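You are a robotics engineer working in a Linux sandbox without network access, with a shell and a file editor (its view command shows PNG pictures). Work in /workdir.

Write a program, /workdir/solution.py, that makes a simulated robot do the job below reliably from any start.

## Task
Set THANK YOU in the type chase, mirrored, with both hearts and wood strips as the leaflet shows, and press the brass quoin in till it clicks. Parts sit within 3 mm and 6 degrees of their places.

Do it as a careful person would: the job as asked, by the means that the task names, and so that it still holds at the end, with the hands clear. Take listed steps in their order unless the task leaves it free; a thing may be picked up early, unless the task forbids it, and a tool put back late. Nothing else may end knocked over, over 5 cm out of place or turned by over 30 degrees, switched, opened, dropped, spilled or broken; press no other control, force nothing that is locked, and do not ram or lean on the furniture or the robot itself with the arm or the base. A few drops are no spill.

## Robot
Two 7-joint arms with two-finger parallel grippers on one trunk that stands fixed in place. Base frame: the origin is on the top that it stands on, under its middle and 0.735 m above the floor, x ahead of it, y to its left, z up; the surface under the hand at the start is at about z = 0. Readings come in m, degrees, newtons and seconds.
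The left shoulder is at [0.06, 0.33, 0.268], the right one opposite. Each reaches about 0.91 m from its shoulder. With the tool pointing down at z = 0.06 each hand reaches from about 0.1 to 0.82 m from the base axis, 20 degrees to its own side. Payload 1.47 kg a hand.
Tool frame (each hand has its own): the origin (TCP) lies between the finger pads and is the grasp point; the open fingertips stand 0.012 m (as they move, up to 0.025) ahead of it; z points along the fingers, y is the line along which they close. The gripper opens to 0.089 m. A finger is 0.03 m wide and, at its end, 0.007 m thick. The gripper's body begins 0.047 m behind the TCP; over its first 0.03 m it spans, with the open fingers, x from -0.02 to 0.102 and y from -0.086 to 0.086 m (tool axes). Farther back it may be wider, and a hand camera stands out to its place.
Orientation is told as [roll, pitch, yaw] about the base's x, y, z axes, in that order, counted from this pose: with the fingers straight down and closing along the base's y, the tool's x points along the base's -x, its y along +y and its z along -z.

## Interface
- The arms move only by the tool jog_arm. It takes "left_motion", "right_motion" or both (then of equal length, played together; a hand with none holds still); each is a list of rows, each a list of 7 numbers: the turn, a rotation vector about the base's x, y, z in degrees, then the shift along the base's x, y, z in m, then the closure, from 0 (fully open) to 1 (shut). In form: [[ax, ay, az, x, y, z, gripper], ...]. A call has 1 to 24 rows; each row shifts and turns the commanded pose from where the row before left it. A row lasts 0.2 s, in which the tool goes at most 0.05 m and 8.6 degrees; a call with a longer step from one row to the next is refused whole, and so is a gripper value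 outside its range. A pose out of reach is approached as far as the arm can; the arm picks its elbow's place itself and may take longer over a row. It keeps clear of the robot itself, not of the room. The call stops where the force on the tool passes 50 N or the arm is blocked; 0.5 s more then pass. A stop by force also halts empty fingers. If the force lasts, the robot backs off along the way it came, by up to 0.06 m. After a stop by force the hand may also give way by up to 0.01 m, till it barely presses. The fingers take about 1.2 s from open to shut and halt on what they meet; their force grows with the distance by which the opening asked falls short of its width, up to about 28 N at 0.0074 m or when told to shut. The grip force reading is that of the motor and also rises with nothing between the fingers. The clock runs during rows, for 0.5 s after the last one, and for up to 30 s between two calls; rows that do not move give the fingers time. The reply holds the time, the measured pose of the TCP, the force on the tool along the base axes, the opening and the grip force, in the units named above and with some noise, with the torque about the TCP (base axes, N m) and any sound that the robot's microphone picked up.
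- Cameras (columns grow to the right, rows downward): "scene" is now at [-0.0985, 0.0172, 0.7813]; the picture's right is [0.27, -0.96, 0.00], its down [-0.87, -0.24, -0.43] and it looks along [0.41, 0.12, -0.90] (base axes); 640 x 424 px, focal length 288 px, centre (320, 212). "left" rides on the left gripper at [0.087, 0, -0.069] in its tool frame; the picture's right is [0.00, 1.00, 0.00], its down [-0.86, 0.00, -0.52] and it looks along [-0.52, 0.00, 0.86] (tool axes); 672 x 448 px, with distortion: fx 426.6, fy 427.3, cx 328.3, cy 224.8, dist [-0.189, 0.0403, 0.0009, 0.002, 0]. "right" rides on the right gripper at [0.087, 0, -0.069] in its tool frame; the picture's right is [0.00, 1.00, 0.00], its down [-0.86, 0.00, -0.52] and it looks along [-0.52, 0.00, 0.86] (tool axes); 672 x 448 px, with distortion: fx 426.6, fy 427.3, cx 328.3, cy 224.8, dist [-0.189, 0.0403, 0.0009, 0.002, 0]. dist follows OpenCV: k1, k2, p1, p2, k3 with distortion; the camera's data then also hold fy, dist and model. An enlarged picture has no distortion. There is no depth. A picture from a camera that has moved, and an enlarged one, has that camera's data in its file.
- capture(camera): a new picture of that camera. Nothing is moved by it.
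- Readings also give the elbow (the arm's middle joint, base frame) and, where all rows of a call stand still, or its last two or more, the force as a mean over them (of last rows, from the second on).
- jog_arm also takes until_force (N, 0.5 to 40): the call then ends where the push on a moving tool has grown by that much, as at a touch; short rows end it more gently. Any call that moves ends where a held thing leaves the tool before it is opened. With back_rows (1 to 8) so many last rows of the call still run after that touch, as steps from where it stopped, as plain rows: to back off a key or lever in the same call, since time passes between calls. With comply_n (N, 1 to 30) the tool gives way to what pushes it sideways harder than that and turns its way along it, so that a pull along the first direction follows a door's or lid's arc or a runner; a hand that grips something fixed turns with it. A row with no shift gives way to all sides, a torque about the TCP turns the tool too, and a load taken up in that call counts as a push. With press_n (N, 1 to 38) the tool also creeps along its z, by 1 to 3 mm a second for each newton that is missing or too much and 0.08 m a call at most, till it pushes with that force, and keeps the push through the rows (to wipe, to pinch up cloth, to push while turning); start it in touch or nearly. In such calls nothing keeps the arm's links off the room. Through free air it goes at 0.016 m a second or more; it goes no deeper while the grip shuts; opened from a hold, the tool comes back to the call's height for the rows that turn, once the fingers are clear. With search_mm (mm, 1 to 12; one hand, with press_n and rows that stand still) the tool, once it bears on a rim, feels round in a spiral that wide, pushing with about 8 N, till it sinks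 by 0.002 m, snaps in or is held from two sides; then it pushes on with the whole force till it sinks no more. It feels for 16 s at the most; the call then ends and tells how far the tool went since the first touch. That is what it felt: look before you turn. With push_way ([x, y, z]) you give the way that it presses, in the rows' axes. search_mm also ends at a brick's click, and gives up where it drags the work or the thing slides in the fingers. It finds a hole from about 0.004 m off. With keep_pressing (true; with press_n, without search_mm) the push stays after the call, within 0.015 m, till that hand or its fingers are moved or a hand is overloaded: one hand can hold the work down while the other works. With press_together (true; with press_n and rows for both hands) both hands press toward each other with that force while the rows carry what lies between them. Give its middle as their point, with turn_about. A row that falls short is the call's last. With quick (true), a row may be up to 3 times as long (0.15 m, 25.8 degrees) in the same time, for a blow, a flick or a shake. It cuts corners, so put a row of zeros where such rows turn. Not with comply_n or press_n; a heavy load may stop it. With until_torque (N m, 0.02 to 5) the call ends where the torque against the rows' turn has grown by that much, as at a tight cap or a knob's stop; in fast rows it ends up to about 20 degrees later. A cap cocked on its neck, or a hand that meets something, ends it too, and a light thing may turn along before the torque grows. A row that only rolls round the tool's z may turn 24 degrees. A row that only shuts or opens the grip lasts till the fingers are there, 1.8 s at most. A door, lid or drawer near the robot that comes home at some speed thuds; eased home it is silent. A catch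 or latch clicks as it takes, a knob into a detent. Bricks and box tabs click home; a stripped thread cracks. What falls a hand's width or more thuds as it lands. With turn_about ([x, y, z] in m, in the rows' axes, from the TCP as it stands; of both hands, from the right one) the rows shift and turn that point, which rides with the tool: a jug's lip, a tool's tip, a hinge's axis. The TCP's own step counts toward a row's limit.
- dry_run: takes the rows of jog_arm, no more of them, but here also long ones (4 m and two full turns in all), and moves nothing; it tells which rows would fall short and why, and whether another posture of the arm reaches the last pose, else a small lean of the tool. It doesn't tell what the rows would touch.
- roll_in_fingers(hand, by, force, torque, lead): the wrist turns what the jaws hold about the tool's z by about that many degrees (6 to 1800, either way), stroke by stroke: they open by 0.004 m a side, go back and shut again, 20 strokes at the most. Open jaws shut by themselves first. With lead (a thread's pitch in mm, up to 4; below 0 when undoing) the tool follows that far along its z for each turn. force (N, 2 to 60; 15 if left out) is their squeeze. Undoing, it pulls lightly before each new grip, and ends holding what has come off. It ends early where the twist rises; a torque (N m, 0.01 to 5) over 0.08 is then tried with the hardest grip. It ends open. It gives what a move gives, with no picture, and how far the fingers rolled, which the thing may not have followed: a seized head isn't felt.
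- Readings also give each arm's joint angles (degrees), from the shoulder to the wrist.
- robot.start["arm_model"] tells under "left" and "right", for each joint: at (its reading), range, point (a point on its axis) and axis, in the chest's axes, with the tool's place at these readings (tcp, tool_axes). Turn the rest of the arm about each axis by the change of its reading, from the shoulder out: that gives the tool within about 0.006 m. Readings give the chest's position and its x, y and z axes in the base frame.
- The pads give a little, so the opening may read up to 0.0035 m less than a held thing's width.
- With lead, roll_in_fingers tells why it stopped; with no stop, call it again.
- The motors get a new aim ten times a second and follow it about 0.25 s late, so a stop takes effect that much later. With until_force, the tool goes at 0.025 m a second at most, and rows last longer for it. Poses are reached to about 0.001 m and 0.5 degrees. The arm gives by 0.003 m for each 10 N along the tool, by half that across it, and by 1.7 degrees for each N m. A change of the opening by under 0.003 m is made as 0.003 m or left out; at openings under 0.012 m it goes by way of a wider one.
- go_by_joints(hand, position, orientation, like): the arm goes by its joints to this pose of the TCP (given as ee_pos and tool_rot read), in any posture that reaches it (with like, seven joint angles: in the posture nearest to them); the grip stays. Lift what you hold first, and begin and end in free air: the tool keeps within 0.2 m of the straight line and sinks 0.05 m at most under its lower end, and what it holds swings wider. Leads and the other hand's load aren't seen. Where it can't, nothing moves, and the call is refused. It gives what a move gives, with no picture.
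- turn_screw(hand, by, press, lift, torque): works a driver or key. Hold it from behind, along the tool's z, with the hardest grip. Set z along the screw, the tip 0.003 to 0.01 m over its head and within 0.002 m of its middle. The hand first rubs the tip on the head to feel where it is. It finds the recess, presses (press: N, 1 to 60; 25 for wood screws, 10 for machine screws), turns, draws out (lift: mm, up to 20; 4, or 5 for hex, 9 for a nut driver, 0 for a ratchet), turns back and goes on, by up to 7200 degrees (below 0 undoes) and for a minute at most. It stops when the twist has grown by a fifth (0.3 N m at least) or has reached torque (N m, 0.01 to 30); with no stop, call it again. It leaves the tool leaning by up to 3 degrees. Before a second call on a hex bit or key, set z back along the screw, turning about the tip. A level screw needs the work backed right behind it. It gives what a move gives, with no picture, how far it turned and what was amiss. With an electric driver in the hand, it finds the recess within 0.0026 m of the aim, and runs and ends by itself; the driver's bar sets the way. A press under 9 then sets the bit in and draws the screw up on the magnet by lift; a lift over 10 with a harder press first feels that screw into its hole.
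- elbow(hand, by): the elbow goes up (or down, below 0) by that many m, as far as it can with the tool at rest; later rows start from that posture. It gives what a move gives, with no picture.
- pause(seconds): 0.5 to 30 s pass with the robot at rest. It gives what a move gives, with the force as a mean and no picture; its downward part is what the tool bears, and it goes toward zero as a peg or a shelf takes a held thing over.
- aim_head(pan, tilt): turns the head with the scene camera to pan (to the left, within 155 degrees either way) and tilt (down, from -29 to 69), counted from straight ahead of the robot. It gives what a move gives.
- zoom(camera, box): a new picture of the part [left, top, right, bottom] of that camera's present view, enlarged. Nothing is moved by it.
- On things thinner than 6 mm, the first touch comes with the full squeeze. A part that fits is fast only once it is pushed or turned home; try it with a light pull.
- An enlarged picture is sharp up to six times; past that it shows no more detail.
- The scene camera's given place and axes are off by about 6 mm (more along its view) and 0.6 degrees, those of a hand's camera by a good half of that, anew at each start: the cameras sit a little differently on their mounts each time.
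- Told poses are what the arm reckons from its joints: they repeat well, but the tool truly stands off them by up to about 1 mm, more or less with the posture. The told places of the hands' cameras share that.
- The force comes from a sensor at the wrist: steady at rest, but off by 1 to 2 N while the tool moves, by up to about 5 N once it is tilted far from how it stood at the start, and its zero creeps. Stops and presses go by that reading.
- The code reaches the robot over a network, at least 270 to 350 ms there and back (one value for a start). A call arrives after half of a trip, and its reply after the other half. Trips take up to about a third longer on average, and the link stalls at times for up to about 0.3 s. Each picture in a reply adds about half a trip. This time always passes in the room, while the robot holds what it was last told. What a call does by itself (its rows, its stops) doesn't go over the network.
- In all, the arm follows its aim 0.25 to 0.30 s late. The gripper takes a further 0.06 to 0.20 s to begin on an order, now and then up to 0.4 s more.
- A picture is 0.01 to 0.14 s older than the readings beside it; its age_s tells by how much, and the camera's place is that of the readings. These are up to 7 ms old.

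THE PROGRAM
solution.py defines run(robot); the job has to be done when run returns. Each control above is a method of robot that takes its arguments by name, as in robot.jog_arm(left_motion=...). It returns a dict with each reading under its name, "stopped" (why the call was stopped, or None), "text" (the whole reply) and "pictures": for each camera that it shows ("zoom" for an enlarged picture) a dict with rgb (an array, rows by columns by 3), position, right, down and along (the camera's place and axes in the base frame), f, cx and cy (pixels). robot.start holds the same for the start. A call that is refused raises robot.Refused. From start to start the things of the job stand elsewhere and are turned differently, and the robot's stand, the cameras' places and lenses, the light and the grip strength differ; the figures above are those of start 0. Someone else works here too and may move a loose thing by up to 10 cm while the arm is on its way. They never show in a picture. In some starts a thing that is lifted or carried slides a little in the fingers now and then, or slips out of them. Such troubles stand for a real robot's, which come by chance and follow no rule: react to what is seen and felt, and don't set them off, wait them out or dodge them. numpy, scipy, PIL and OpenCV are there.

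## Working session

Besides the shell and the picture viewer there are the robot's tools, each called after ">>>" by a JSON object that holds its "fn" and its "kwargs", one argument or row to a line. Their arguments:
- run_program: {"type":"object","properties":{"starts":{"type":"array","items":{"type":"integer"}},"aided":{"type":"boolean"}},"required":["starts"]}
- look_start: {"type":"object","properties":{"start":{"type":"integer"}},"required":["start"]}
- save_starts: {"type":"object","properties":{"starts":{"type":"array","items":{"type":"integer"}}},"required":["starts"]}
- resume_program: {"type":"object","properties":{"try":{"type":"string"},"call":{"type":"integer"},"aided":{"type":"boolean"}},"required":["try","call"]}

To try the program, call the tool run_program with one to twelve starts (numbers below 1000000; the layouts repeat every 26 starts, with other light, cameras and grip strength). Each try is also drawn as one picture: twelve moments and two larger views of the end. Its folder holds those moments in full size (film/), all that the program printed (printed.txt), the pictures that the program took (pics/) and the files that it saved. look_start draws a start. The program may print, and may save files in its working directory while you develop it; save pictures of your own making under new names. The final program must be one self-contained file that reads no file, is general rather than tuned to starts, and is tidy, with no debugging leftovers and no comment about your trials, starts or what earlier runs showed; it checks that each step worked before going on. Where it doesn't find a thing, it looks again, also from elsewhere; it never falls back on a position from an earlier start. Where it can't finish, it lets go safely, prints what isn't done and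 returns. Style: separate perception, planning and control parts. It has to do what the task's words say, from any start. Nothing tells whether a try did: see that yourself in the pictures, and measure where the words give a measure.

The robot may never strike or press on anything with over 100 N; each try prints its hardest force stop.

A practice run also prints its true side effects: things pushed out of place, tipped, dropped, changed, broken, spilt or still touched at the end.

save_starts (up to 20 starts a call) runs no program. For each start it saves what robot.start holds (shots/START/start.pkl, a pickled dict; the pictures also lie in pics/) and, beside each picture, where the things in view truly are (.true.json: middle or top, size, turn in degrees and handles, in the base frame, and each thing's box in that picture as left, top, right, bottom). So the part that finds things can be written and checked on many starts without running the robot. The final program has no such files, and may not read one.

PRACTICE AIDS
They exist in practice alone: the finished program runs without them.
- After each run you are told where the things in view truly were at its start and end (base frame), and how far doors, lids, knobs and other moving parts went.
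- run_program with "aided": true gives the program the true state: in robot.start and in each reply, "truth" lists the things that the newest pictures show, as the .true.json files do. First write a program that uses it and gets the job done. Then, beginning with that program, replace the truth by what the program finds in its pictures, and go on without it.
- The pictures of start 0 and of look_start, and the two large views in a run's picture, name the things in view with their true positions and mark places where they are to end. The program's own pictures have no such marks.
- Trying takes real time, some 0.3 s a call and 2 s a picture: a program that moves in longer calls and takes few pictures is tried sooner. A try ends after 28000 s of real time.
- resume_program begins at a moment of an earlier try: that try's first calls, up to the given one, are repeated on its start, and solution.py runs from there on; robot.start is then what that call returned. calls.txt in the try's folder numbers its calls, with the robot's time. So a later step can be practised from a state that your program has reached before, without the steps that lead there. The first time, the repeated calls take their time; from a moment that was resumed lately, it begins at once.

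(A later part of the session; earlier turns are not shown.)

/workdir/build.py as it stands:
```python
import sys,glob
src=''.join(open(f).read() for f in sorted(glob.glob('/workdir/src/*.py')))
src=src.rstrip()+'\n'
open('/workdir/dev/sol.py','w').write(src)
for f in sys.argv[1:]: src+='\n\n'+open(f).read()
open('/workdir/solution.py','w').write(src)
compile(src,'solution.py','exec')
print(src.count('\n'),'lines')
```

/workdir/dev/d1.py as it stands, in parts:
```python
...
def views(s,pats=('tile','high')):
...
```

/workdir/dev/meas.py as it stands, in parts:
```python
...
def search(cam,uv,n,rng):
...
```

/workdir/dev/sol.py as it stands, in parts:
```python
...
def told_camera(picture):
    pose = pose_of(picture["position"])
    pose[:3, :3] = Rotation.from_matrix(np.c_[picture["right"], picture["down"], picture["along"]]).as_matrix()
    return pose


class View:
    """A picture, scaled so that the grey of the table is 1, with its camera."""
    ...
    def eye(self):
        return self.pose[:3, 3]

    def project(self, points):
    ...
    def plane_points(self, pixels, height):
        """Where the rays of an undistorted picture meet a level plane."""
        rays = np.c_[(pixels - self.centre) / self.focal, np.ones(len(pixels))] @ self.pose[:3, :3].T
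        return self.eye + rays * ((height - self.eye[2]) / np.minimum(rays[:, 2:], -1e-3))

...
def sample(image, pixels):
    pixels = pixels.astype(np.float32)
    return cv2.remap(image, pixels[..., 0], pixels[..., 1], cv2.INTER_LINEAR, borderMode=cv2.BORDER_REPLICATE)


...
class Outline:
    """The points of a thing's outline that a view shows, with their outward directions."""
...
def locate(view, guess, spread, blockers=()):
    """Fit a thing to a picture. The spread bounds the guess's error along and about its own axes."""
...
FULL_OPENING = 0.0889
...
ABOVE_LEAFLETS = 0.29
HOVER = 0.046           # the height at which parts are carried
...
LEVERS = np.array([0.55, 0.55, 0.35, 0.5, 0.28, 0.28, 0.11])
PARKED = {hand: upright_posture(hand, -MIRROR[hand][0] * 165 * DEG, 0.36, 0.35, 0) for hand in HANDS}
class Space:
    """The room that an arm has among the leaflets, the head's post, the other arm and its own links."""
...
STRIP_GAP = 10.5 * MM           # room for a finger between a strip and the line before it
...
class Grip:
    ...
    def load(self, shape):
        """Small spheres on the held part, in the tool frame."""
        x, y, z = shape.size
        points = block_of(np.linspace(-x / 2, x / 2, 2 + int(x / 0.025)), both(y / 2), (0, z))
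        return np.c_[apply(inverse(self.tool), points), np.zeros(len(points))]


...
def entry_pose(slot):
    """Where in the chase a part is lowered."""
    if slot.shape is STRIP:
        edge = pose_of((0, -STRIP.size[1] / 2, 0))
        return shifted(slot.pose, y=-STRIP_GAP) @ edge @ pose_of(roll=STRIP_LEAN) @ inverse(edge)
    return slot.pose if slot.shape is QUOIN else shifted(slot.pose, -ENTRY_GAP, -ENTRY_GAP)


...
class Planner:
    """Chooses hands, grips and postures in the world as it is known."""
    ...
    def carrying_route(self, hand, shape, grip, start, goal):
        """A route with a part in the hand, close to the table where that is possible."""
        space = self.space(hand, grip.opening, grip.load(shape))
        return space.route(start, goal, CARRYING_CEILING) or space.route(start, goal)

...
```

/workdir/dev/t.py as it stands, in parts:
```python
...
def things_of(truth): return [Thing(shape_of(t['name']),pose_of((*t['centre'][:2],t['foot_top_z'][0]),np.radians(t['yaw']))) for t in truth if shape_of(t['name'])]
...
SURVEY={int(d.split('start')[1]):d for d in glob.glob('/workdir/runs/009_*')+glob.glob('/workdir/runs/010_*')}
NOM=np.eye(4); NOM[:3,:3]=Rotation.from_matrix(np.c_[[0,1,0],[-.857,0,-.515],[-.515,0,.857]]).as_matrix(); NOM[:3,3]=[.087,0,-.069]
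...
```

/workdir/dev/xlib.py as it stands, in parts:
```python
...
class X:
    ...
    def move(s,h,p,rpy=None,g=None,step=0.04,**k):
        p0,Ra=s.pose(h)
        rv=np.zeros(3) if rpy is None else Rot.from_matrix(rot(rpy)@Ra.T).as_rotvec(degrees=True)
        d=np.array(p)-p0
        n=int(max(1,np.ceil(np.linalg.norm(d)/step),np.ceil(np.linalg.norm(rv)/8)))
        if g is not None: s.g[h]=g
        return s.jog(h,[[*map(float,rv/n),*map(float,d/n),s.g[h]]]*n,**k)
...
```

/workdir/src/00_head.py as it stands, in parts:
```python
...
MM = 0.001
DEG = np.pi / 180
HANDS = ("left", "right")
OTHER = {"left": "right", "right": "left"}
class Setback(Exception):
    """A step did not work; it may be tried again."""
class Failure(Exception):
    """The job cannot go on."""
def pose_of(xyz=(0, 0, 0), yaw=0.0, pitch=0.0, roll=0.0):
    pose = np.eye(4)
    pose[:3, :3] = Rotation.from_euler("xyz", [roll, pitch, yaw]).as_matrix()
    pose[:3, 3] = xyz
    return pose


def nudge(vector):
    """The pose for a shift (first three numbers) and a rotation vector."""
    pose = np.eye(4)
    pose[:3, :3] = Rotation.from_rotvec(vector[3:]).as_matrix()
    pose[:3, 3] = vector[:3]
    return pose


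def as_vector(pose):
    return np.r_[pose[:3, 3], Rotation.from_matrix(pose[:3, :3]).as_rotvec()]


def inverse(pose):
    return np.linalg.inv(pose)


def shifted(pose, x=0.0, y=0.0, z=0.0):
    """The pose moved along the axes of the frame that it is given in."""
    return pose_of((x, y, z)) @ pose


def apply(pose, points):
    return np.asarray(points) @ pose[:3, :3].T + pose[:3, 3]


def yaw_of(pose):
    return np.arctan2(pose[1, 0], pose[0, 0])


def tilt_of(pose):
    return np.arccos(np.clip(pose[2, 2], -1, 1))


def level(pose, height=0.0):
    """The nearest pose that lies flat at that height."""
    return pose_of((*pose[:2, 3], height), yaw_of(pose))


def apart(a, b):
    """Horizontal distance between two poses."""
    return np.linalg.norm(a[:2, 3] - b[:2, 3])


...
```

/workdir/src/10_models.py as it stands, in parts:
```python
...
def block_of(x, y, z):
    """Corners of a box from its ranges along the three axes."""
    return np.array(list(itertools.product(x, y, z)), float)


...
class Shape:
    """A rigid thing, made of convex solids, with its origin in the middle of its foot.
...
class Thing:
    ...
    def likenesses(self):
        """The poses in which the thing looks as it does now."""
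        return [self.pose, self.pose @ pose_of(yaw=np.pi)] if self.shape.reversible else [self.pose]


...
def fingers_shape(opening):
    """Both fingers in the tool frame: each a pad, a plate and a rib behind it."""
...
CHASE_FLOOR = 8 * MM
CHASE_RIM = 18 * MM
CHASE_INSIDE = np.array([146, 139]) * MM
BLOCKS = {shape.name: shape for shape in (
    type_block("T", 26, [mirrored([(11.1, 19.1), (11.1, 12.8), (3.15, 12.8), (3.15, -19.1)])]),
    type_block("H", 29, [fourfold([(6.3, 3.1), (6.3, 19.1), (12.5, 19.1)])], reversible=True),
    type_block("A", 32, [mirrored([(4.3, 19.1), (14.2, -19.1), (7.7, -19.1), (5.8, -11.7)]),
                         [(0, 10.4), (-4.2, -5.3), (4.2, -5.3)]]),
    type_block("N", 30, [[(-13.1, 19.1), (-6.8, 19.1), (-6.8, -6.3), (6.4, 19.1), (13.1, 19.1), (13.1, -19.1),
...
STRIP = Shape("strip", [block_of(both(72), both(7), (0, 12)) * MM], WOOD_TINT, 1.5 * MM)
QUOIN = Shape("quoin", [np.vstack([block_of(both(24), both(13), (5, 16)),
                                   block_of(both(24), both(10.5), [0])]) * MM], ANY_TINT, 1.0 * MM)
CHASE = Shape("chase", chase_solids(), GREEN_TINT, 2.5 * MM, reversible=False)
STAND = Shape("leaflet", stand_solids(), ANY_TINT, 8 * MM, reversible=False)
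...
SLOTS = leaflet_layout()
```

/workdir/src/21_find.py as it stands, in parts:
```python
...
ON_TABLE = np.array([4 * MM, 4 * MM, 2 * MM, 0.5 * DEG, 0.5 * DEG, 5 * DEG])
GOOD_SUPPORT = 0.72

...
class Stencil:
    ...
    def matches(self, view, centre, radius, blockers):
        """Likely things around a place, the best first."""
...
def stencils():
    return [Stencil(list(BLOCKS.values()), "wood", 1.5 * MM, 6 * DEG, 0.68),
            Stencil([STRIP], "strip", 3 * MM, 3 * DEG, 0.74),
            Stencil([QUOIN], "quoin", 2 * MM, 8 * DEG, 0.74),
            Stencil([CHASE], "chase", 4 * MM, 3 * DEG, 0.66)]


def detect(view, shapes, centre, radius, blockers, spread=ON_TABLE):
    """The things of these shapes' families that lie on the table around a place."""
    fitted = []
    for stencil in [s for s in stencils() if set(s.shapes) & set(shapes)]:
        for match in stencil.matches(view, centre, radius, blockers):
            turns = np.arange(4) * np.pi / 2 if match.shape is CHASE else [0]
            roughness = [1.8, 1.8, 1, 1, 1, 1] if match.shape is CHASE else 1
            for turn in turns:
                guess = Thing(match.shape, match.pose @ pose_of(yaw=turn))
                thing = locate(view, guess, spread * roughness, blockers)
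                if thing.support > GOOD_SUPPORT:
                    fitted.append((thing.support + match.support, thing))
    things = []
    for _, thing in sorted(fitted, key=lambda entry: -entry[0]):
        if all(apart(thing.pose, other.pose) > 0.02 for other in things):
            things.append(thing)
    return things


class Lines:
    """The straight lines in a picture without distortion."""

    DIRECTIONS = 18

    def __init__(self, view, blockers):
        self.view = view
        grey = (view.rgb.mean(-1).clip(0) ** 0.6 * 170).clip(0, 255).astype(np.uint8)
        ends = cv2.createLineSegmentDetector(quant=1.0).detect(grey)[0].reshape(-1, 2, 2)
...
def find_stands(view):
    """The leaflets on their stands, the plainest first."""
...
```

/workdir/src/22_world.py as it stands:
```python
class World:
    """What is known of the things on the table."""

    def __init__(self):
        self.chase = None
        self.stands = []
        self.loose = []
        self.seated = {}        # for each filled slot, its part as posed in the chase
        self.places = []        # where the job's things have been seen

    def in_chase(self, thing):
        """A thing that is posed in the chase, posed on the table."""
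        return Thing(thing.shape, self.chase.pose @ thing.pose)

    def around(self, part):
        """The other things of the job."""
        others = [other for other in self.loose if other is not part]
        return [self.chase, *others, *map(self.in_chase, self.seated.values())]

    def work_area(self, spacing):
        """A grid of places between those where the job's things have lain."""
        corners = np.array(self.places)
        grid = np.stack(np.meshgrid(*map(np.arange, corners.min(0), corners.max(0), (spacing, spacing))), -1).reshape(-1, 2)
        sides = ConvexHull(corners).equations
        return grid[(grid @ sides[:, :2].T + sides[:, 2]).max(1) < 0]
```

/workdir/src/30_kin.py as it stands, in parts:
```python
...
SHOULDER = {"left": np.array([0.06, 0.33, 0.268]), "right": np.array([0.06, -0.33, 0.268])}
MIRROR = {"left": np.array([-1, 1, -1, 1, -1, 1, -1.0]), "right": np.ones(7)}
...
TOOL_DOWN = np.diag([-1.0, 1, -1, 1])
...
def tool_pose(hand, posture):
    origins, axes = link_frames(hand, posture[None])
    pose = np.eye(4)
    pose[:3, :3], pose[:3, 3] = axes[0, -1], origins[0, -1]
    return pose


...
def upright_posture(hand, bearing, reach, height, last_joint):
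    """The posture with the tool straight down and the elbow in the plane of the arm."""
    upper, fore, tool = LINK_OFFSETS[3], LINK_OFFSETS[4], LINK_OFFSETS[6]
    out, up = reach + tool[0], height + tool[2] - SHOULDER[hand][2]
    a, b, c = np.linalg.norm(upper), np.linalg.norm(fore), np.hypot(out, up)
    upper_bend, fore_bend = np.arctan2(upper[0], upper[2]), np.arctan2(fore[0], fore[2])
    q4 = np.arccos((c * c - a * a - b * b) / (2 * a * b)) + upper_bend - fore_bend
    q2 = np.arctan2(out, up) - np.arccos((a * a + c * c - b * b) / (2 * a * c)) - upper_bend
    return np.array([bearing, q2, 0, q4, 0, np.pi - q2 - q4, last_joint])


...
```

```bash
cd /workdir && python3 - <<'EOF'
s=open('src/30_kin.py').read()
s=s.replace("a, b, c = np.linalg.norm(upper), np.linalg.norm(fore), np.hypot(out, up)","a, b = np.linalg.norm(upper), np.linalg.norm(fore)\n    c = min(np.hypot(out, up), a + b - 0.01)")
open('src/30_kin.py','w').write(s)
s=open('src/22_world.py').read()
s=s.rstrip()+'''

    def note_chase(self, view, blockers=()):
        blockers = [*blockers, *self.stands, *map(self.in_chase, self.seated.values())]
        chase = locate(view, self.chase, ON_TABLE * [2, 2, 1, 1, 1, 0.4], blockers)
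        if chase.support < GOOD_SUPPORT:
            raise Setback("the chase is not where it was")
        self.chase = Thing(CHASE, level(chase.pose))

    def note_seated(self, view, slot, blockers=()):
        """Measure how the part in a slot lies."""
        others = [self.in_chase(part) for other, part in self.seated.items() if other is not slot]
        spread = [3 * MM, 3 * MM, 3 * MM, 3 * DEG, 3 * DEG if slot.shape.glyph else DEG, 2 * DEG]
        part = locate(view, self.in_chase(self.seated[slot]), spread, [*blockers, self.chase, *others])
        self.seated[slot] = Thing(slot.shape, inverse(self.chase.pose) @ part.pose, part.support)
        return self.seated[slot]

    def loose_in(self, view, centre, radius, blockers):
        """The parts that a view shows on the table."""
        parts = detect(view, PARTS, centre, radius, [*blockers, *self.stands])
        return [Thing(part.shape, level(part.pose), part.support) for part in parts
                if abs(apply(inverse(self.chase.pose), part.pose[:3, 3])[:2] / CHASE.size[:2]).max() > 0.5]

    def note_loose(self, view, centre, blockers):
        """Bring the parts around a place up to date, and tell which of them were seen."""
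        seen = []
        for found in self.loose_in(view, centre, 0.13, blockers):
            alike = [part for part in self.loose if part.shape is found.shape and part not in seen]
            part = min(alike, key=lambda part: apart(part.pose, found.pose), default=None)
            if part and apart(part.pose, found.pose) < 0.12:
                part.pose = min(found.likenesses(), key=lambda pose: abs(pose - part.pose).sum())
                seen.append(part)
        return seen

    def missing(self):
        """The shapes that the open slots need beyond the loose parts."""
        needed = [slot.shape for slot in SLOTS if slot not in self.seated]
        for part in self.loose:
            needed.remove(part.shape)
        return needed

    def take_stock(self, parts):
        """Choose the loose parts from what several views have shown."""
        self.loose = []
        for part in sorted(parts, key=lambda part: -part.support):
            if part.shape in self.missing() and all(apart(part.pose, other.pose) > 0.02 for other in self.loose):
                self.loose.append(part)
        self.places += [thing.pose[:2, 3] for thing in [self.chase, *self.loose]]


'''
open('src/22_world.py','w').write(s)
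s=open('src/10_models.py').read()
s=s.replace('''CHASE = Shape("chase"''','''PARTS = [*BLOCKS.values(), STRIP, QUOIN]
CHASE = Shape("chase"''')
open('src/10_models.py','w').write(s)
s=open('src/21_find.py').read()
s=s.replace('''                if thing.support > GOOD_SUPPORT:''','''                if thing.support > GOOD_SUPPORT and Outline(view, thing, ()).share > 0.85:''')
s+='''HAND_CAMERA = pose_of((0.087, 0, -0.069), pitch=-31 * DEG) @ pose_of(yaw=90 * DEG)


def hand_camera_mount(picture, opening):
    """The true pose of a hand's camera in the tool frame, from where it sees the fingers."""
    fingers = locate(View(picture, HAND_CAMERA), Thing(fingers_shape(opening), np.eye(4)), [0.01] * 3 + [0.6 * DEG] * 3)
    return inverse(fingers.pose) @ HAND_CAMERA


'''
open('src/21_find.py','w').write(s)
EOF
cat > src/40_arm.py <<'EOF'
# =============================================================================
# Control: the robot
# =============================================================================

class Rig:
    """The robot's controls and its newest readings."""

    def __init__(self, robot):
        self.robot, self.readings = robot, robot.start

    def call(self, control, **arguments):
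        try:
            reply = getattr(self.robot, control)(**arguments)
        except self.robot.Refused as refusal:
            raise Setback(f"{control} was refused: {refusal}") from refusal
        if "clock" in reply and "left_ee_pos" in reply:
            self.readings = reply
        return reply

    def picture(self, camera, box=None):
        reply = self.call("zoom", camera=camera, box=box) if box else self.call("capture", camera=camera)
        return reply["pictures"]["zoom" if box else camera]


class Arm:
    """One arm, with the pose and the opening that were last asked of it."""

    def __init__(self, rig, hand):
        self.rig, self.hand = rig, hand
        self.aim, self.aimed_opening = self.pose, FULL_OPENING
        self.mount = HAND_CAMERA

    def reading(self, name):
        return self.rig.readings[f"{self.hand}_{name}"]

    @property
    def pose(self):
        return pose_of(self.reading("ee_pos"), *np.radians(self.reading("tool_rot"))[::-1]) @ TOOL_DOWN

    @property
    def posture(self):
        return np.radians(self.reading("joint angles")) * MIRROR[self.hand]

    @property
    def opening(self):
        return self.reading("grip_width")

    @property
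    def fingers(self):
        return Thing(fingers_shape(self.opening), self.pose)

    def look(self):
        return View(self.rig.picture(self.hand), self.pose @ self.mount)

    def play(self, step, count, **options):
        row = [*np.degrees(step[3:]), *step[:3], 1 - self.aimed_opening / FULL_OPENING]
        return self.rig.call("jog_arm", **{f"{self.hand}_motion": [list(map(float, row))] * count}, **options)

    def set_opening(self, opening):
        if opening != self.aimed_opening:
            self.aimed_opening = opening
            self.play(np.zeros(6), 1)

    def jog(self, goal, stride=15 * MM, until_force=None):
        """Move straight to a pose; tell whether a touch ended the move."""
        start, shift = self.aim, goal[:3, 3] - self.aim[:3, 3]
        turn = Rotation.from_matrix(goal[:3, :3] @ start[:3, :3].T).as_rotvec()
        count = int(min(max(np.linalg.norm(shift) / stride, np.linalg.norm(turn) / (6 * DEG)), 23)) + 1
        options = {"until_force": until_force} if until_force else {}
        stopped = self.play(np.r_[shift, turn] / count, count, **options)["stopped"]
        self.aim = goal
        if not stopped and np.linalg.norm(self.pose[:3, 3] - goal[:3, 3]) < 4 * MM:
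            return False
        if until_force and "as much as was asked" in (stopped or ""):
            share = (self.pose[:3, 3] - start[:3, 3]) @ shift / (shift @ shift)
            self.aim = pose_of(start[:3, 3] + share * shift) @ nudge(np.r_[0, 0, 0, share * turn]) @ pose_of(-start[:3, 3]) @ start
            return True
        self.aim = self.pose
        raise Setback(f"the {self.hand} hand did not get there: {stopped}")

    def feel(self, shift, force, stride=2 * MM):
        """Move by a shift or up to a touch."""
        return self.jog(shifted(self.aim, *shift), stride, force)

    def lift(self, height):
        self.jog(shifted(self.aim, z=height))

    def follow(self, route):
        """Go through postures, in steps short enough to keep to the straight lines between them."""
        for goal in route:
            start = self.posture
            count = int((abs(goal - start) * LEVERS).max() / 0.35) + 1
            for posture in np.linspace(start, goal, count + 1)[1:]:
                pose = tool_pose(self.hand, posture)
                angles = Rotation.from_matrix((pose @ TOOL_DOWN)[:3, :3]).as_euler("xyz", degrees=True)
                stopped = self.rig.call("go_by_joints", hand=self.hand, position=pose[:3, 3].tolist(), orientation=angles.tolist(),
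                                        like=(np.degrees(posture) * MIRROR[self.hand]).tolist())["stopped"]
                self.aim = self.pose if stopped else pose
                if stopped:
                    raise Setback(f"the {self.hand} arm was stopped: {stopped}")


EOF
cat > src/41_job.py <<'EOF'
# =============================================================================
# Control: the job
# =============================================================================

TOUCH = 2.0             # newtons
MOST_SETBACKS = 12


def zoom_box(view, point, half_width):
    """The part of a picture that shows so much to either side of a point."""
    half = half_width * view.focal[0] / ((point - view.eye) @ view.pose[:3, 2]) * view.size / view.size[0]
    middle = np.clip(view.project(point), half, view.size - half)
    return np.r_[middle - half, middle + half].tolist()


class Typesetter:
    def __init__(self, robot):
        self.rig, self.world = Rig(robot), World()
        self.planner = Planner(self.world)
        self.arms = {hand: Arm(self.rig, hand) for hand in HANDS}
        self.arm = self.arms["left"]
        self.scene_correction = np.eye(4)
        self.held = None
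        self.done = []

    # ---- moving ----

    def travel(self, hand, posture):
        """Bring an empty hand to a posture while the other arm is parked."""
        if hand != self.arm.hand:
            self.travel(self.arm.hand, PARKED[self.arm.hand])
            self.arm = self.arms[hand]
        if abs((posture - self.arm.posture) * LEVERS).max() > 0.03 or apart(self.arm.pose, tool_pose(hand, posture)) > MM:
            route = self.planner.space(hand, self.arm.aimed_opening).route(self.arm.posture, posture)
            if not route:
                raise Setback(f"the {hand} arm finds no way")
            self.arm.follow(route)

    def park_both(self):
        """Take both arms out of the way, high above whatever stands on the table."""
        for arm in self.arms.values():
            arm.lift(max(0.35 - arm.pose[2, 3], 0))
        waiting = sorted(self.arms.values(), key=lambda arm: -abs(arm.pose[1, 3]))
        for arm in waiting * 2:
            space = Space(arm.hand, [], FULL_OPENING, (), self.arms[OTHER[arm.hand]].posture, ABOVE_LEAFLETS)
            route = arm in waiting and space.route(arm.posture, PARKED[arm.hand])
            if route:
                arm.follow(route)
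                waiting.remove(arm)
        if waiting:
            raise Failure("the arms are in each other's way")

    # ---- looking ----

    def scene_view(self, picture):
        return View(picture, self.scene_correction @ told_camera(picture))

    def scene_pictures(self):
        """The whole scene, the table ahead, and enlarged pieces of it."""
        whole = self.rig.picture("scene")
        view = self.scene_view(whole)
        boxes = [zoom_box(view, np.array([x, y, 0]), 0.32) for x in (0.1, 0.42) for y in (0.25, -0.25)]
        return [whole] + [self.rig.picture("scene", box) for box in [[120, 0, 520, 265], *boxes]]

    def high_view(self, hand, bearing, reach):
        posture = upright_posture(hand, bearing, reach, 0.33, 0)
        self.arm = self.arms[hand]
        self.arm.follow([posture])
        return self.rig.picture(hand)

    def prepare(self):
        self.park_both()
        self.rig.call("aim_head", pan=0, tilt=62)
        pictures = self.scene_pictures()
        whole = self.scene_view(pictures[0])
        chases = detect(whole, [CHASE], np.array([0.25, 0, 0]), 0.6, [], ON_TABLE * [1, 1, 3, 1.5, 1.5, 1])
        if not chases:
            raise Failure("no chase is to be seen")
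        closer = self.scene_view(self.rig.picture("scene", zoom_box(whole, chases[0].pose[:3, 3], 0.2)))
        self.world.chase = as_told = locate(closer, chases[0], ON_TABLE * [1, 1, 3, 1.5, 1.5, 1])
        parts = []
        for hand in HANDS:
            outward = as_told.pose[:2, 3] - SHOULDER[hand][:2]
            picture = self.high_view(hand, np.arctan2(outward[1], outward[0]), np.clip(np.linalg.norm(outward) + 0.08, 0.33, 0.62))
            self.arm.mount = hand_camera_mount(picture, FULL_OPENING)
            view = View(picture, self.arm.pose @ self.arm.mount)
            chase = detect(view, [CHASE], as_told.pose[:3, 3], 0.04, [self.arm.fingers])
            if chase:
                self.world.chase = Thing(CHASE, level(chase[0].pose))
            self.arm.follow([PARKED[hand]])
        self.scene_correction = self.world.chase.pose @ inverse(level(as_told.pose, as_told.pose[2, 3]))
        self.world.stands = find_stands(self.scene_view(pictures[1]))
        self.survey(pictures)

    def survey(self, pictures):
        parts = []
        for view in map(self.scene_view, pictures[1:]):
            parts += self.world.loose_in(view, view.plane_points(view.size[None] / 2, 0)[0], 0.42, [])
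        self.world.take_stock(parts)
        for hand, bearing in itertools.product(HANDS, (110, 30, -45)):
            if self.world.missing():
                self.travel(hand, upright_posture(hand, -MIRROR[hand][0] * bearing * DEG, 0.33, 0.33, 0))
                self.arm.set_opening(FULL_OPENING)
                view = self.arm.look()
                parts += self.world.loose_in(view, view.plane_points(view.size[None] / 2, 0)[0], 0.42, [self.arm.fingers])
                self.world.take_stock(parts)

    # ---- handling parts ----

    def pick_up(self, transfer):
        part, grip = transfer.part, transfer.grip
        self.arms[transfer.hand].set_opening(grip.opening)
        self.travel(transfer.hand, transfer.pick)
        arm, expected = self.arm, part.pose
        if part not in self.world.note_loose(arm.look(), expected[:3, 3], [arm.fingers]):
            raise Setback(f"the {part.shape.name} is not where it was")
        tool = part.likenesses()[transfer.turned] @ grip.tool
        if apart(part.pose, expected) > 0.01 or abs(part.pose - expected).max() > 0.15:
            return False
        arm.jog(shifted(tool, z=0.03))
        if arm.feel((0, 0, -0.03), 3.0) and arm.pose[2, 3] > tool[2, 3] + 2 * MM:
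            arm.lift(HOVER)
            raise Setback(f"something is in the way of the fingers at the {part.shape.name}")
        arm.set_opening(0.0)
        self.held = transfer
        self.check_grip()
        arm.lift(HOVER)
        self.check_grip()
        return True

    def check_grip(self):
        if not -4 * MM < self.arm.opening - self.held.grip.width < 2 * MM:
            raise Setback(f"the hand does not hold the {self.held.part.shape.name}")

    def carry(self, transfer):
        """Bring the held part over its goal; return a view from there and the tool's pose in the part."""
        arm, shape = self.arm, transfer.part.shape
        route = self.planner.carrying_route(arm.hand, shape, transfer.grip, arm.posture, transfer.put)
        if not route:
            raise Setback(f"there is no way to carry the {shape.name}")
        arm.follow(route)
        self.check_grip()
        view = arm.look()
        spread = [4 * MM, 1.5 * MM, 4 * MM, 0.5 * DEG, 6 * DEG, 0.7 * DEG]
        held = locate(view, Thing(shape, arm.pose @ inverse(transfer.grip.tool)), spread, [arm.fingers])
        return view, held

    def release(self, grip):
        self.arm.set_opening(grip.width + 5 * MM)
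        self.held = None

    def set_down(self, transfer, in_part):
        arm = self.arm
        arm.jog(shifted(transfer.spot @ in_part, z=0.03))
        arm.feel((0, 0, -0.034), TOUCH)
        self.release(transfer.grip)
        arm.lift(HOVER)
        transfer.part.pose = transfer.spot

    def lower_to(self, height, in_part):
        """Lower the held part until its foot is at a height; it must meet nothing well above that."""
        foot = (self.arm.aim @ inverse(in_part))[2, 3]
        self.arm.feel((0, 0, height - foot), TOUCH)
        return (self.arm.pose @ inverse(in_part))[2, 3]

    def seat(self, slot, transfer, in_part):
        arm, chase = self.arm, self.world.chase.pose
        entry = chase @ entry_pose(slot)
        arm.jog(shifted(entry @ in_part, z=0.028))
        if slot.shape.glyph:
            last = slot.pose[0, 3] - slot.shape.size[0] / 2 < -CHASE_INSIDE[0] / 2 + 5 * MM
            self.lower_to(CHASE_RIM + 3 * MM if last else CHASE_FLOOR + 1.5 * MM, in_part)
            arm.feel(chase[:3, 0] * 6 * MM, TOUCH, 0.5 * MM)
            if last:
                self.lower_to(CHASE_FLOOR + 1.5 * MM, in_part)
            arm.feel(chase[:3, 1] * 6 * MM, TOUCH, 0.5 * MM)
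        foot = self.lower_to(entry[2, 3] - 3 * MM, in_part)
        self.release(transfer.grip)
        arm.lift(HOVER - CHASE_FLOOR)
        self.world.loose.remove(transfer.part)
        self.world.seated[slot] = Thing(slot.shape, shifted(slot.pose, y=-STRIP_GAP * (slot.shape is STRIP)))

    def bring(self, slot):
        transfer = self.planner.transfer(slot, self.arm.hand)
        if not transfer:
            raise Setback(f"no hand can bring the {slot.shape.name}")
        if not self.pick_up(transfer):
            return
        view, held = self.carry(transfer)
        in_part = inverse(held.pose) @ self.arm.pose
        if transfer.spot is not None:
            self.set_down(transfer, in_part)
        else:
            self.world.note_chase(view, [self.arm.fingers, held])
            self.seat(slot, transfer, in_part)
            self.inspect(slot)

    def inspect(self, slot):
        view = self.arm.look()
        self.world.note_chase(view, [self.arm.fingers])
        return self.world.note_seated(view, slot, [self.arm.fingers])

    def push_home(self, slot):
        touch = self.planner.touch(slot, self.arm.hand)
        if not touch:
            raise Setback(f"no hand can push the {slot.shape.name} home")
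        self.arms[touch.hand].set_opening(touch.opening)
        self.travel(touch.hand, touch.posture)
        self.inspect(slot)
        arm, chase = self.arm, self.world.chase.pose
        start, end = chase @ touch.start, chase @ touch.end
        if slot.shape is STRIP:
            arm.jog(shifted(start, z=0.02))
            arm.feel((0, 0, -0.02), TOUCH)
            arm.feel(end[:3, 3] - start[:3, 3] + chase[:3, 1] * 3 * MM, 4.0, MM)
            arm.jog(shifted(arm.aim, *(-chase[:3, 1] * 2 * MM)))
            arm.lift(HOVER - CHASE_FLOOR)
        else:
            arm.jog(start)
            arm.feel((0, 0, -0.014), TOUCH, MM)
            for force in (10, 20, 30, 38):
                reply = arm.play(np.zeros(6), 6, press_n=force)
                if "click" in reply["text"]:
                    break
            arm.aim = arm.pose
            arm.lift(0.03)
        self.world.seated[slot] = slot
        self.inspect(slot)

    def work(self):
        self.prepare()
        for slot in SLOTS:
            while slot not in self.world.seated:
                self.bring(slot)
            if not slot.shape.glyph:
                self.push_home(slot)
        self.travel(self.arm.hand, PARKED[self.arm.hand])


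def run(robot):
    Typesetter(robot).work()
EOF
cat > dev/hook.py <<'EOF'
# ---- dev hooks ----
import pickle,time,traceback,re
np.set_printoptions(suppress=True,linewidth=200,precision=1)
SV=np.array([1e3]*3+[1/DEG]*3)
LOG=open('log.txt','w'); CTX={'n':0,'job':None}
def log(*a): print(*a,file=LOG,flush=True)
def f1(v): return '['+' '.join(f'{x:.1f}' for x in v)+']'
def wrap(cls,name,after=None,before=None):
    f=getattr(cls,name)
    def g(self,*a,**k):
        if before: before(self,*a,**k)
        r=f(self,*a,**k)
        if after: after(self,r,*a,**k)
        return r
    setattr(cls,name,g)
def _call(self,r,control,**k):
    CTX['n']+=1; CTX['truth']=r.get('truth') or CTX.get('truth')
    for l in r['text'].split('\n'):
        if re.search('sound|click|thud|heard|slip|slid|left the|fell short|fall',l): log('   !',CTX['n'],control,l[:200])
    if control=='go_by_joints':
        d=np.array(r[k['hand']+'_joint angles'])-k['like']
        if abs(d[[1,3,4,5,6]]).max()>8 or abs(d[0]+d[2])>8: log('   ! posture',CTX['n'],f1(k['like']),f1(d))
wrap(Rig,'call',_call)
def inchase(arm):
    w=CTX['job'].world
    return f1(apply(inverse(w.chase.pose),arm.pose[:3,3])*1e3) if w.chase else ''
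def _feel(self,r,shift,force,stride=0): log('    feel',CTX['n'],f1(np.array(shift)*1e3),'T' if r else '-',inchase(self),self.reading('contact_force'))
wrap(Arm,'feel',_feel)
def _init(self,r,robot): CTX['job']=self
wrap(Typesetter,'__init__',_init)
def _tr(self,t,slot,*a,**k):
    log(slot.shape.name,CTX['n'],'none' if not t else f"{t.hand} cost {t.cost:.1f} from {f1(t.part.pose[:2,3]*1e3)} "+(f'spot {f1(t.spot[:2,3]*1e3)} pitch {tilt_of(t.grip.tool@TOOL_DOWN)/DEG:.0f}' if t.spot is not None else '')+f' q {np.degrees(t.pick).round().astype(int).tolist()} {np.degrees(t.put).round().astype(int).tolist()}')
wrap(Planner,'transfer',_tr)
def _carry(self,r,t): log('  held',CTX['n'],f1(as_vector(t.grip.tool@inverse(self.arm.pose)@r[1].pose)*SV),f'{r[1].support:.2f} open {self.arm.opening*1e3:.1f}')
wrap(Typesetter,'carry',_carry)
def _seated(self,r,view,slot,*a,**k): log('  seated',CTX['n'],slot.shape.name,f1(as_vector(inverse(slot.pose)@r.pose)*SV),f'{r.support:.2f} chase',f1([*self.chase.pose[:2,3]*1e3,yaw_of(self.chase.pose)/DEG]))
wrap(World,'note_seated',_seated)
def _stock(self,r,parts): log('stock',CTX['n'],'missing',[s.name for s in self.missing()],'stands',[f1([*s.pose[:2,3]*1e3,yaw_of(s.pose)/DEG]) for s in self.stands],' '.join(f'{p.shape.name}:{p.support:.2f}' for p in self.loose if p.support<0.9))
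wrap(World,'take_stock',_stock)
def _look(self,v):
    j=CTX['job']; w=j.world
    nm=lambda t:(t.shape.name,t.pose)
    pickle.dump(dict(rgb=(v.rgb*100).clip(0,255).astype(np.uint8),glare=v.glare>0,pose=v.pose,focal=v.focal,centre=v.centre,dist=v.distortion,tool=self.pose,opening=self.opening,truth=CTX.get('truth'),
       chase=w.chase.pose,stands=[s.pose for s in w.stands],loose=[nm(t) for t in w.loose],seated=[nm(w.in_chase(t)) for t in w.seated.values()]),open(f"v{CTX['n']:03d}.pkl",'wb'))
wrap(Arm,'look',_look)
_run=run
def run(robot):
    t0=time.process_time()
    try: _run(robot)
    except Exception: log(traceback.format_exc()[-700:]); print('CRASH',traceback.format_exc()[-200:])
    log('cpu',round(time.process_time()-t0),'calls',CTX['n'])
EOF
python3 build.py dev/hook.py; cd dev; python3 -c "
from t import *
print(abs(HAND_CAMERA-NOM).max())"
```

```text
1619 lines
4.589062007576139e-05
```

>>> {"fn": "run_program", "kwargs": {
  "starts": [2],
  "aided": true
}}

```text
start 2: the program ran to its end; ended at 106 s after 54 calls; force stops 1, the hardest at 66 N; side effects: album leaflet was pushed out of place; album spacer rest was pushed out of place; album spacer was pushed out of place; album nut was pushed out of place; album page green was pushed out of place; album page rest was pushed out of place; picture: runs/012_start2/film.png
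truly, at the start (base frame, m): type chase middle [0.28, 0.133, 0.009], turned -88.0 degrees; letter t type block middle [0.112, 0.2, 0.012], turned -178.0 degrees; letter h type block middle [0.354, -0.066, 0.012], turned -14.0 degrees; letter a type block middle [0.092, 0.117, 0.012], turned 136.0 degrees; letter n type block middle [0.252, -0.039, 0.012], turned -79.0 degrees; letter k type block middle [0.307, 0.35, 0.012], turned 154.0 degrees; wood furniture strip middle [0.197, 0.315, 0.006], turned -53.0 degrees; heart type block middle [0.37, -0.168, 0.012], turned -73.0 degrees; letter y type block middle [0.424, 0.269, 0.012], turned -111.0 degrees; letter o type block middle [0.17, -0.133, 0.012], turned 92.0 degrees; letter u type block middle [0.36, -0.004, 0.012], turned -2.0 degrees; heart type block middle [0.184, -0.05, 0.012], turned -38.0 degrees; wood furniture strip middle [0.262, -0.243, 0.006], turned -128.0 degrees; brass spring quoin middle [0.373, 0.336, 0.009], turned 102.0 degrees; type leaflet middle [0.534, -0.02, 0.133], turned -90.0 degrees; chipboard spacer middle [0.395, 0.475, 0.011], turned -90.0 degrees
truly, at the end (base frame, m): type chase middle [0.28, 0.133, 0.009], turned -88.0 degrees; letter t type block middle [0.112, 0.2, 0.012], turned -178.0 degrees; letter h type block middle [0.354, -0.066, 0.012], turned -14.0 degrees; letter a type block middle [0.092, 0.117, 0.012], turned 136.0 degrees; letter n type block middle [0.252, -0.039, 0.012], turned -79.0 degrees; letter k type block middle [0.307, 0.35, 0.012], turned 154.0 degrees; wood furniture strip middle [0.197, 0.315, 0.006], turned -53.0 degrees; heart type block middle [0.37, -0.168, 0.012], turned -73.0 degrees; letter y type block middle [0.401, 0.323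, 0.012], turned -3.0 degrees; letter o type block middle [0.17, -0.133, 0.012], turned 92.0 degrees; letter u type block middle [0.36, -0.004, 0.012], turned -2.0 degrees; heart type block middle [0.184, -0.05, 0.012], turned -38.0 degrees; wood furniture strip middle [0.262, -0.243, 0.006], turned -128.0 degrees; brass spring quoin middle [0.37, 0.338, 0.009], turned 96.0 degrees; lantern leaflet middle [0.732, -0.1, 0.133], turned 90.0 degrees; type leaflet middle [0.5, 0.125, 0.133], turned -94.0 degrees
CRASH 
<run_path>.Setback: the right arm was stopped: stopped (right hand): the force on the tool passed its limit at 66 N (the readings are from after the stop); the commanded pose is now the measured one
```

```bash
cd /workdir && cat runs/012_start2/log.txt | cut -c1-260; tail -22 runs/012_start2/calls.txt | cut -c1-220; wc -l src/*
```

```text
stock 47 missing [] stands ['[21.5 291.9 90.0]', '[-145.2 -39.5 -0.2]'] 
T 47 right cost 0.3 from [447.2 67.3]  q [46, 26, 0, 108, 0, 46, -135] [57, 16, 0, 122, 0, 41, -35]
   ! posture 54 [46.1 25.6 0.0 108.1 0.0 46.4 -134.8] [-25.6 -5.9 2.1 1.5 1.1 3.7 13.1]
n work
    self.bring(slot)
    ~~~~~~~~~~^^^^^^
  File "solution.py", line 1512, in bring
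    if not self.pick_up(transfer):
           ~~~~~~~~~~~~^^^^^^^^^^
  File "solution.py", line 1438, in pick_up
    self.travel(transfer.hand, transfer.pick)
    ~~~~~~~~~~~^^^^^^^^^^^^^^^^^^^^^^^^^^^^^^
  File "solution.py", line 1362, in travel
    self.arm.follow(route)
    ~~~~~~~~~~~~~~~^^^^^^^
  File "solution.py", line 1323, in follow
    raise Setback(f"the {self.hand} arm was stopped: {stopped}")
<run_path>.Setback: the right arm was stopped: stopped (right hand): the force on the tool passed its limit at 66 N (the readings are from after the stop); the commanded pose is now the measured one

cpu 9 calls 54
33 57.7 s go_by_joints
34 59.4 s go_by_joints
35 61.9 s go_by_joints
36 63.8 s go_by_joints
37 65.5 s go_by_joints
38 67.2 s go_by_joints
39 69.1 s go_by_joints
40 69.4 s capture
41 72.1 s go_by_joints
42 73.8 s go_by_joints
43 76.3 s go_by_joints
44 78.0 s go_by_joints
45 81.0 s go_by_joints
46 82.7 s go_by_joints
47 84.4 s go_by_joints
48 92.9 s jog_arm
49 95.6 s go_by_joints
50 98.2 s go_by_joints
51 99.9 s go_by_joints
52 101.8 s go_by_joints
53 104.3 s go_by_joints
54 105.8 s go_by_joints
   89 src/00_head.py
  186 src/10_models.py
  187 src/20_see.py
  205 src/21_find.py
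   74 src/22_world.py
  154 src/30_kin.py
  128 src/31_paths.py
  200 src/32_grips.py
  102 src/40_arm.py
  241 src/41_job.py
 1566 total
```

View /workdir/runs/012_start2/film.png

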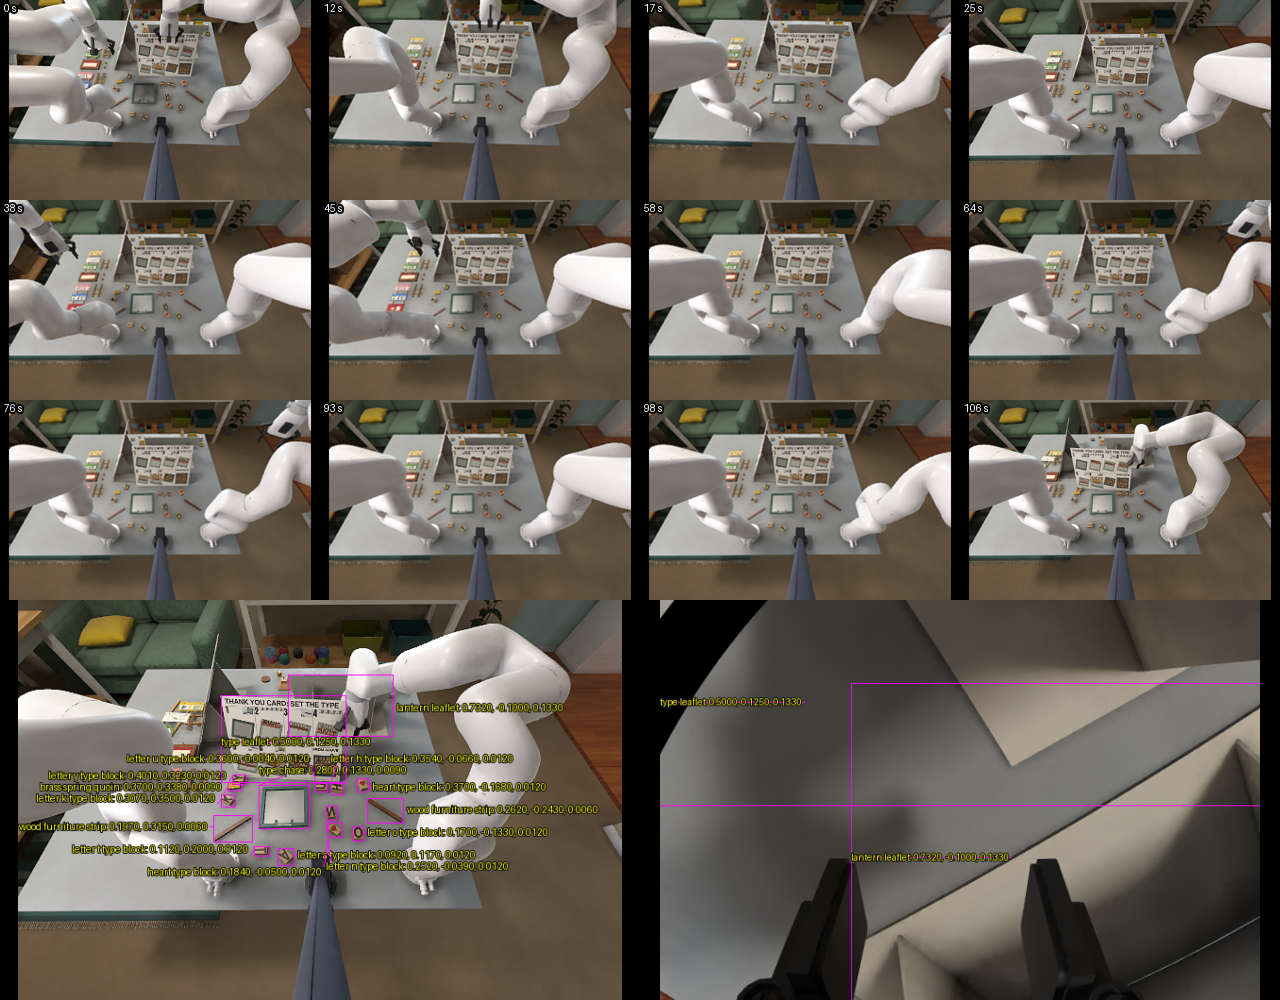

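```bash
cd /workdir && python3 - <<'EOF'
s=open('src/21_find.py').read()
i=s.index('def detect('); j=s.index('class Lines:')
s=s[:i]+'''def turned_to_lugs(view, chase):
    """The chase turned by quarters so that its lugs lie where the picture is green."""
    lugs, beside = (block_of(xs, (-61, -59, -57), [13]) * MM for xs in ((-31, -28, 28, 31), (-45, -12, 12, 45)))

    def greenness(pose, points):
        colours = sample(view.rgb, view.project(apply(pose, points))[None])[0] + 0.03
        return np.log(colours[:, 1] / colours[:, 0]).mean()

    poses = [chase.pose @ pose_of(yaw=quarter * np.pi / 2) for quarter in range(4)]
    return Thing(CHASE, max(poses, key=lambda pose: greenness(pose, lugs) - greenness(pose, beside)))


def detect(view, shapes, centre, radius, blockers, spread=ON_TABLE):
    """The things of these shapes' families that lie on the table around a place."""
    fitted = []
    for stencil in [s for s in stencils() if set(s.shapes) & set(shapes)]:
        for match in stencil.matches(view, centre, radius, blockers):
            if match.shape is CHASE:
                rough = spread * [1.8, 1.8, 1, 1, 1, 1]
                thing = locate(view, turned_to_lugs(view, locate(view, match, rough, blockers)), rough, blockers)
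            else:
                thing = locate(view, match, spread, blockers)
            if thing.support > GOOD_SUPPORT and Outline(view, thing, ()).share > 0.85:
                fitted.append((thing.support + match.support, thing))
    things = []
    for _, thing in sorted(fitted, key=lambda entry: -entry[0]):
        if all(apart(thing.pose, other.pose) > 0.02 for other in things):
            things.append(thing)
    return things


'''+s[j:]
s=s.replace('GOOD_SUPPORT = 0.72','FROM_AFAR = ON_TABLE * [1, 1, 3, 1.5, 1.5, 1]\nGOOD_SUPPORT = 0.72')
open('src/21_find.py','w').write(s)
s=open('src/41_job.py').read()
s=s.replace('ON_TABLE * [1, 1, 3, 1.5, 1.5, 1]','FROM_AFAR')
s=s.replace('''        self.world.chase = as_told = locate(closer, chases[0], FROM_AFAR)
        parts = []
''','''        self.world.chase = as_told = detect(closer, [CHASE], chases[0].pose[:3, 3], 0.03, [], FROM_AFAR)[0]
''')
s=s.replace('''        self.scene_correction = self.world''','''        if abs(self.world.chase.pose - as_told.pose).max() > 0.06:
            raise Failure("the cameras disagree about the chase")
        self.scene_correction = self.world''')
open('src/41_job.py','w').write(s)
s=open('src/22_world.py').read()
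s=s.replace("def loose_in(self, view, centre, radius, blockers):","def loose_in(self, view, centre, radius, blockers, spread=ON_TABLE):").replace("[*blockers, *self.stands])\n        return [Thing","[*blockers, *self.stands], spread)\n        return [Thing")
open('src/22_world.py','w').write(s)
EOF
python3 build.py dev/hook.py; cd dev; cat > a6.py <<'EOF'
from d1 import *
for s in sorted(SURVEY):
    TR=things_of(json.load(open(f'truth{s}.json'))); ch=[t for t in TR if t.shape is CHASE][0]; out=[]
    for f,v,bl in views(s,('scene','wide','tile','high')):
        for t in detect(v,[CHASE],np.array([.25,0,0]),0.6,bl,FROM_AFAR):
            d=as_vector(inverse(ch.pose)@t.pose)*SV
            out.append(f"{f.split('_')[-1][:4]}:{np.hypot(*d[:2]):.0f}/{d[5]:.0f}/{t.support:.2f}")
    print(s,*out)
EOF
python3 a6.py
```

```text
1633 lines
0 scen:9/-0/1.00 tile:8/-0/1.00 wide:9/-0/1.00 high:2/-0/1.00 high:1/-0/1.00
1 scen:16/1/1.00 tile:16/1/1.00 wide:16/1/0.98 high:3/1/0.91 high:3/1/1.00
3 scen:6/0/1.00 tile:7/0/1.00 wide:6/0/1.00 high:2/0/0.99 high:0/0/0.97
5 scen:8/0/1.00 tile:7/0/1.00 wide:8/0/1.00
8 scen:11/0/1.00 tile:11/0/1.00 wide:12/0/1.00 high:2/0/1.00
10 scen:17/0/1.00 tile:19/0/1.00 high:2/0/0.94 high:1/0/1.00
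12 scen:4/-0/1.00 tile:5/-0/1.00 wide:5/-0/1.00 high:2/-0/0.91
14 scen:7/-0/1.00 tile:7/-0/1.00 wide:7/-0/1.00 high:1/-0/1.00 high:1/0/0.93
17 scen:7/0/0.99 tile:8/0/1.00 wide:8/0/1.00 high:1/0/0.98 high:2/0/1.00
20 high:3/0/0.93 high:3/0/0.98
22 scen:7/-1/1.00 wide:6/-1/1.00 high:1/0/1.00 high:2/0/1.00
24 scen:2/1/1.00 tile:2/1/1.00 wide:2/1/1.00 high:2/0/0.98 high:2/1/0.98
25 scen:8/0/1.00 wide:8/0/0.98 high:2/0/0.88 high:0/0/1.00 high:3/0/1.00
```

```bash
cd /workdir/dev; cat > a7.py <<'EOF'
from d1 import *
for s in sorted(SURVEY):
    TR=things_of(json.load(open(f'truth{s}.json'))); ch=[t for t in TR if t.shape is CHASE][0]; out=[]
    for f,v,bl in views(s,('scene','wide','high')):
        m=stencils()[3].matches(v,ch.pose[:3,3],0.05,bl)
        t=locate(v,ch,FROM_AFAR*[4,4,1,1,1,.3],bl)
        if t.support<0.8: continue
        c=sample(v.rgb,v.project(apply(t.pose,block_of((-80,80),(-50,-20,20,50),[18])*MM))[None])[0]; l=np.log(c+0.03)
        out.append(f"{f.split('_')[-1][:1]}:{m[0].support if m else 0:.2f} g{np.median(l[:,1]):.1f} r{np.median(l[:,0]-l[:,1]):.2f} b{np.median(l[:,2]-l[:,1]):.2f}|")
    print(s,*out[:4])
EOF
python3 a7.py
```

```text
0 s:0.82 g-0.3 r-0.22 b-0.04| w:0.81 g-0.3 r-0.22 b-0.04| h:0.74 g-0.4 r-0.24 b-0.08| h:0.79 g-0.2 r-0.17 b-0.04|
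1 s:0.89 g-0.4 r-0.24 b-0.06| w:0.89 g-0.5 r-0.27 b-0.08| h:0.82 g-0.2 r-0.18 b-0.05| h:0.88 g-0.4 r-0.26 b-0.07|
3 s:0.90 g-0.5 r-0.25 b-0.06| w:0.89 g-0.5 r-0.26 b-0.07| h:0.82 g-0.1 r-0.15 b-0.04| h:0.90 g-0.3 r-0.25 b-0.06|
5 s:0.75 g-0.4 r-0.22 b-0.04| w:0.73 g-0.4 r-0.21 b-0.05| h:0.00 g-0.4 r-0.23 b-0.06| h:0.00 g-0.2 r-0.18 b-0.04|
8 s:0.79 g-0.5 r-0.26 b-0.06| w:0.79 g-0.6 r-0.27 b-0.06| h:0.00 g-0.6 r0.00 b-0.04| h:0.00 g-0.1 r-0.10 b-0.04|
10 s:0.81 g-0.4 r-0.24 b-0.04| w:0.80 g-0.5 r-0.25 b-0.05| h:0.00 g-0.6 r-0.20 b-0.07| h:0.00 g-0.8 r-0.01 b-0.08|
12 s:0.75 g-0.4 r-0.24 b-0.07| w:0.75 g-0.4 r-0.26 b-0.06| h:0.66 g-0.0 r-0.12 b-0.04| h:0.67 g-0.3 r-0.25 b-0.07|
14 s:0.87 g-0.4 r-0.27 b-0.08| w:0.88 g-0.4 r-0.27 b-0.06| h:0.84 g-0.1 r-0.15 b-0.04| h:0.87 g-0.3 r-0.26 b-0.06|
17 s:0.85 g-0.3 r-0.23 b-0.07| w:0.86 g-0.3 r-0.25 b-0.06| h:0.75 g-0.4 r-0.27 b-0.09| h:0.80 g-0.2 r-0.23 b-0.06|
20 s:0.00 g-0.1 r-0.10 b-0.04| w:0.00 g-0.2 r-0.11 b-0.04| h:0.72 g-0.4 r-0.26 b-0.07| h:0.88 g-0.3 r-0.25 b-0.06|
22 s:0.85 g-0.4 r-0.24 b-0.07| w:0.83 g-0.4 r-0.26 b-0.05| h:0.74 g-0.2 r-0.15 b-0.07| h:0.84 g-0.4 r-0.27 b-0.06|
24 s:0.72 g-0.4 r-0.24 b-0.07| w:0.71 g-0.5 r-0.28 b-0.07| h:0.00 g-0.1 r-0.20 b-0.04| h:0.71 g-0.5 r-0.28 b-0.06|
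25 s:0.74 g-0.5 r-0.25 b-0.07| w:0.75 g-0.5 r-0.27 b-0.07| h:0.69 g-0.2 r-0.18 b-0.04| h:0.71 g-0.5 r-0.26 b-0.06|
```

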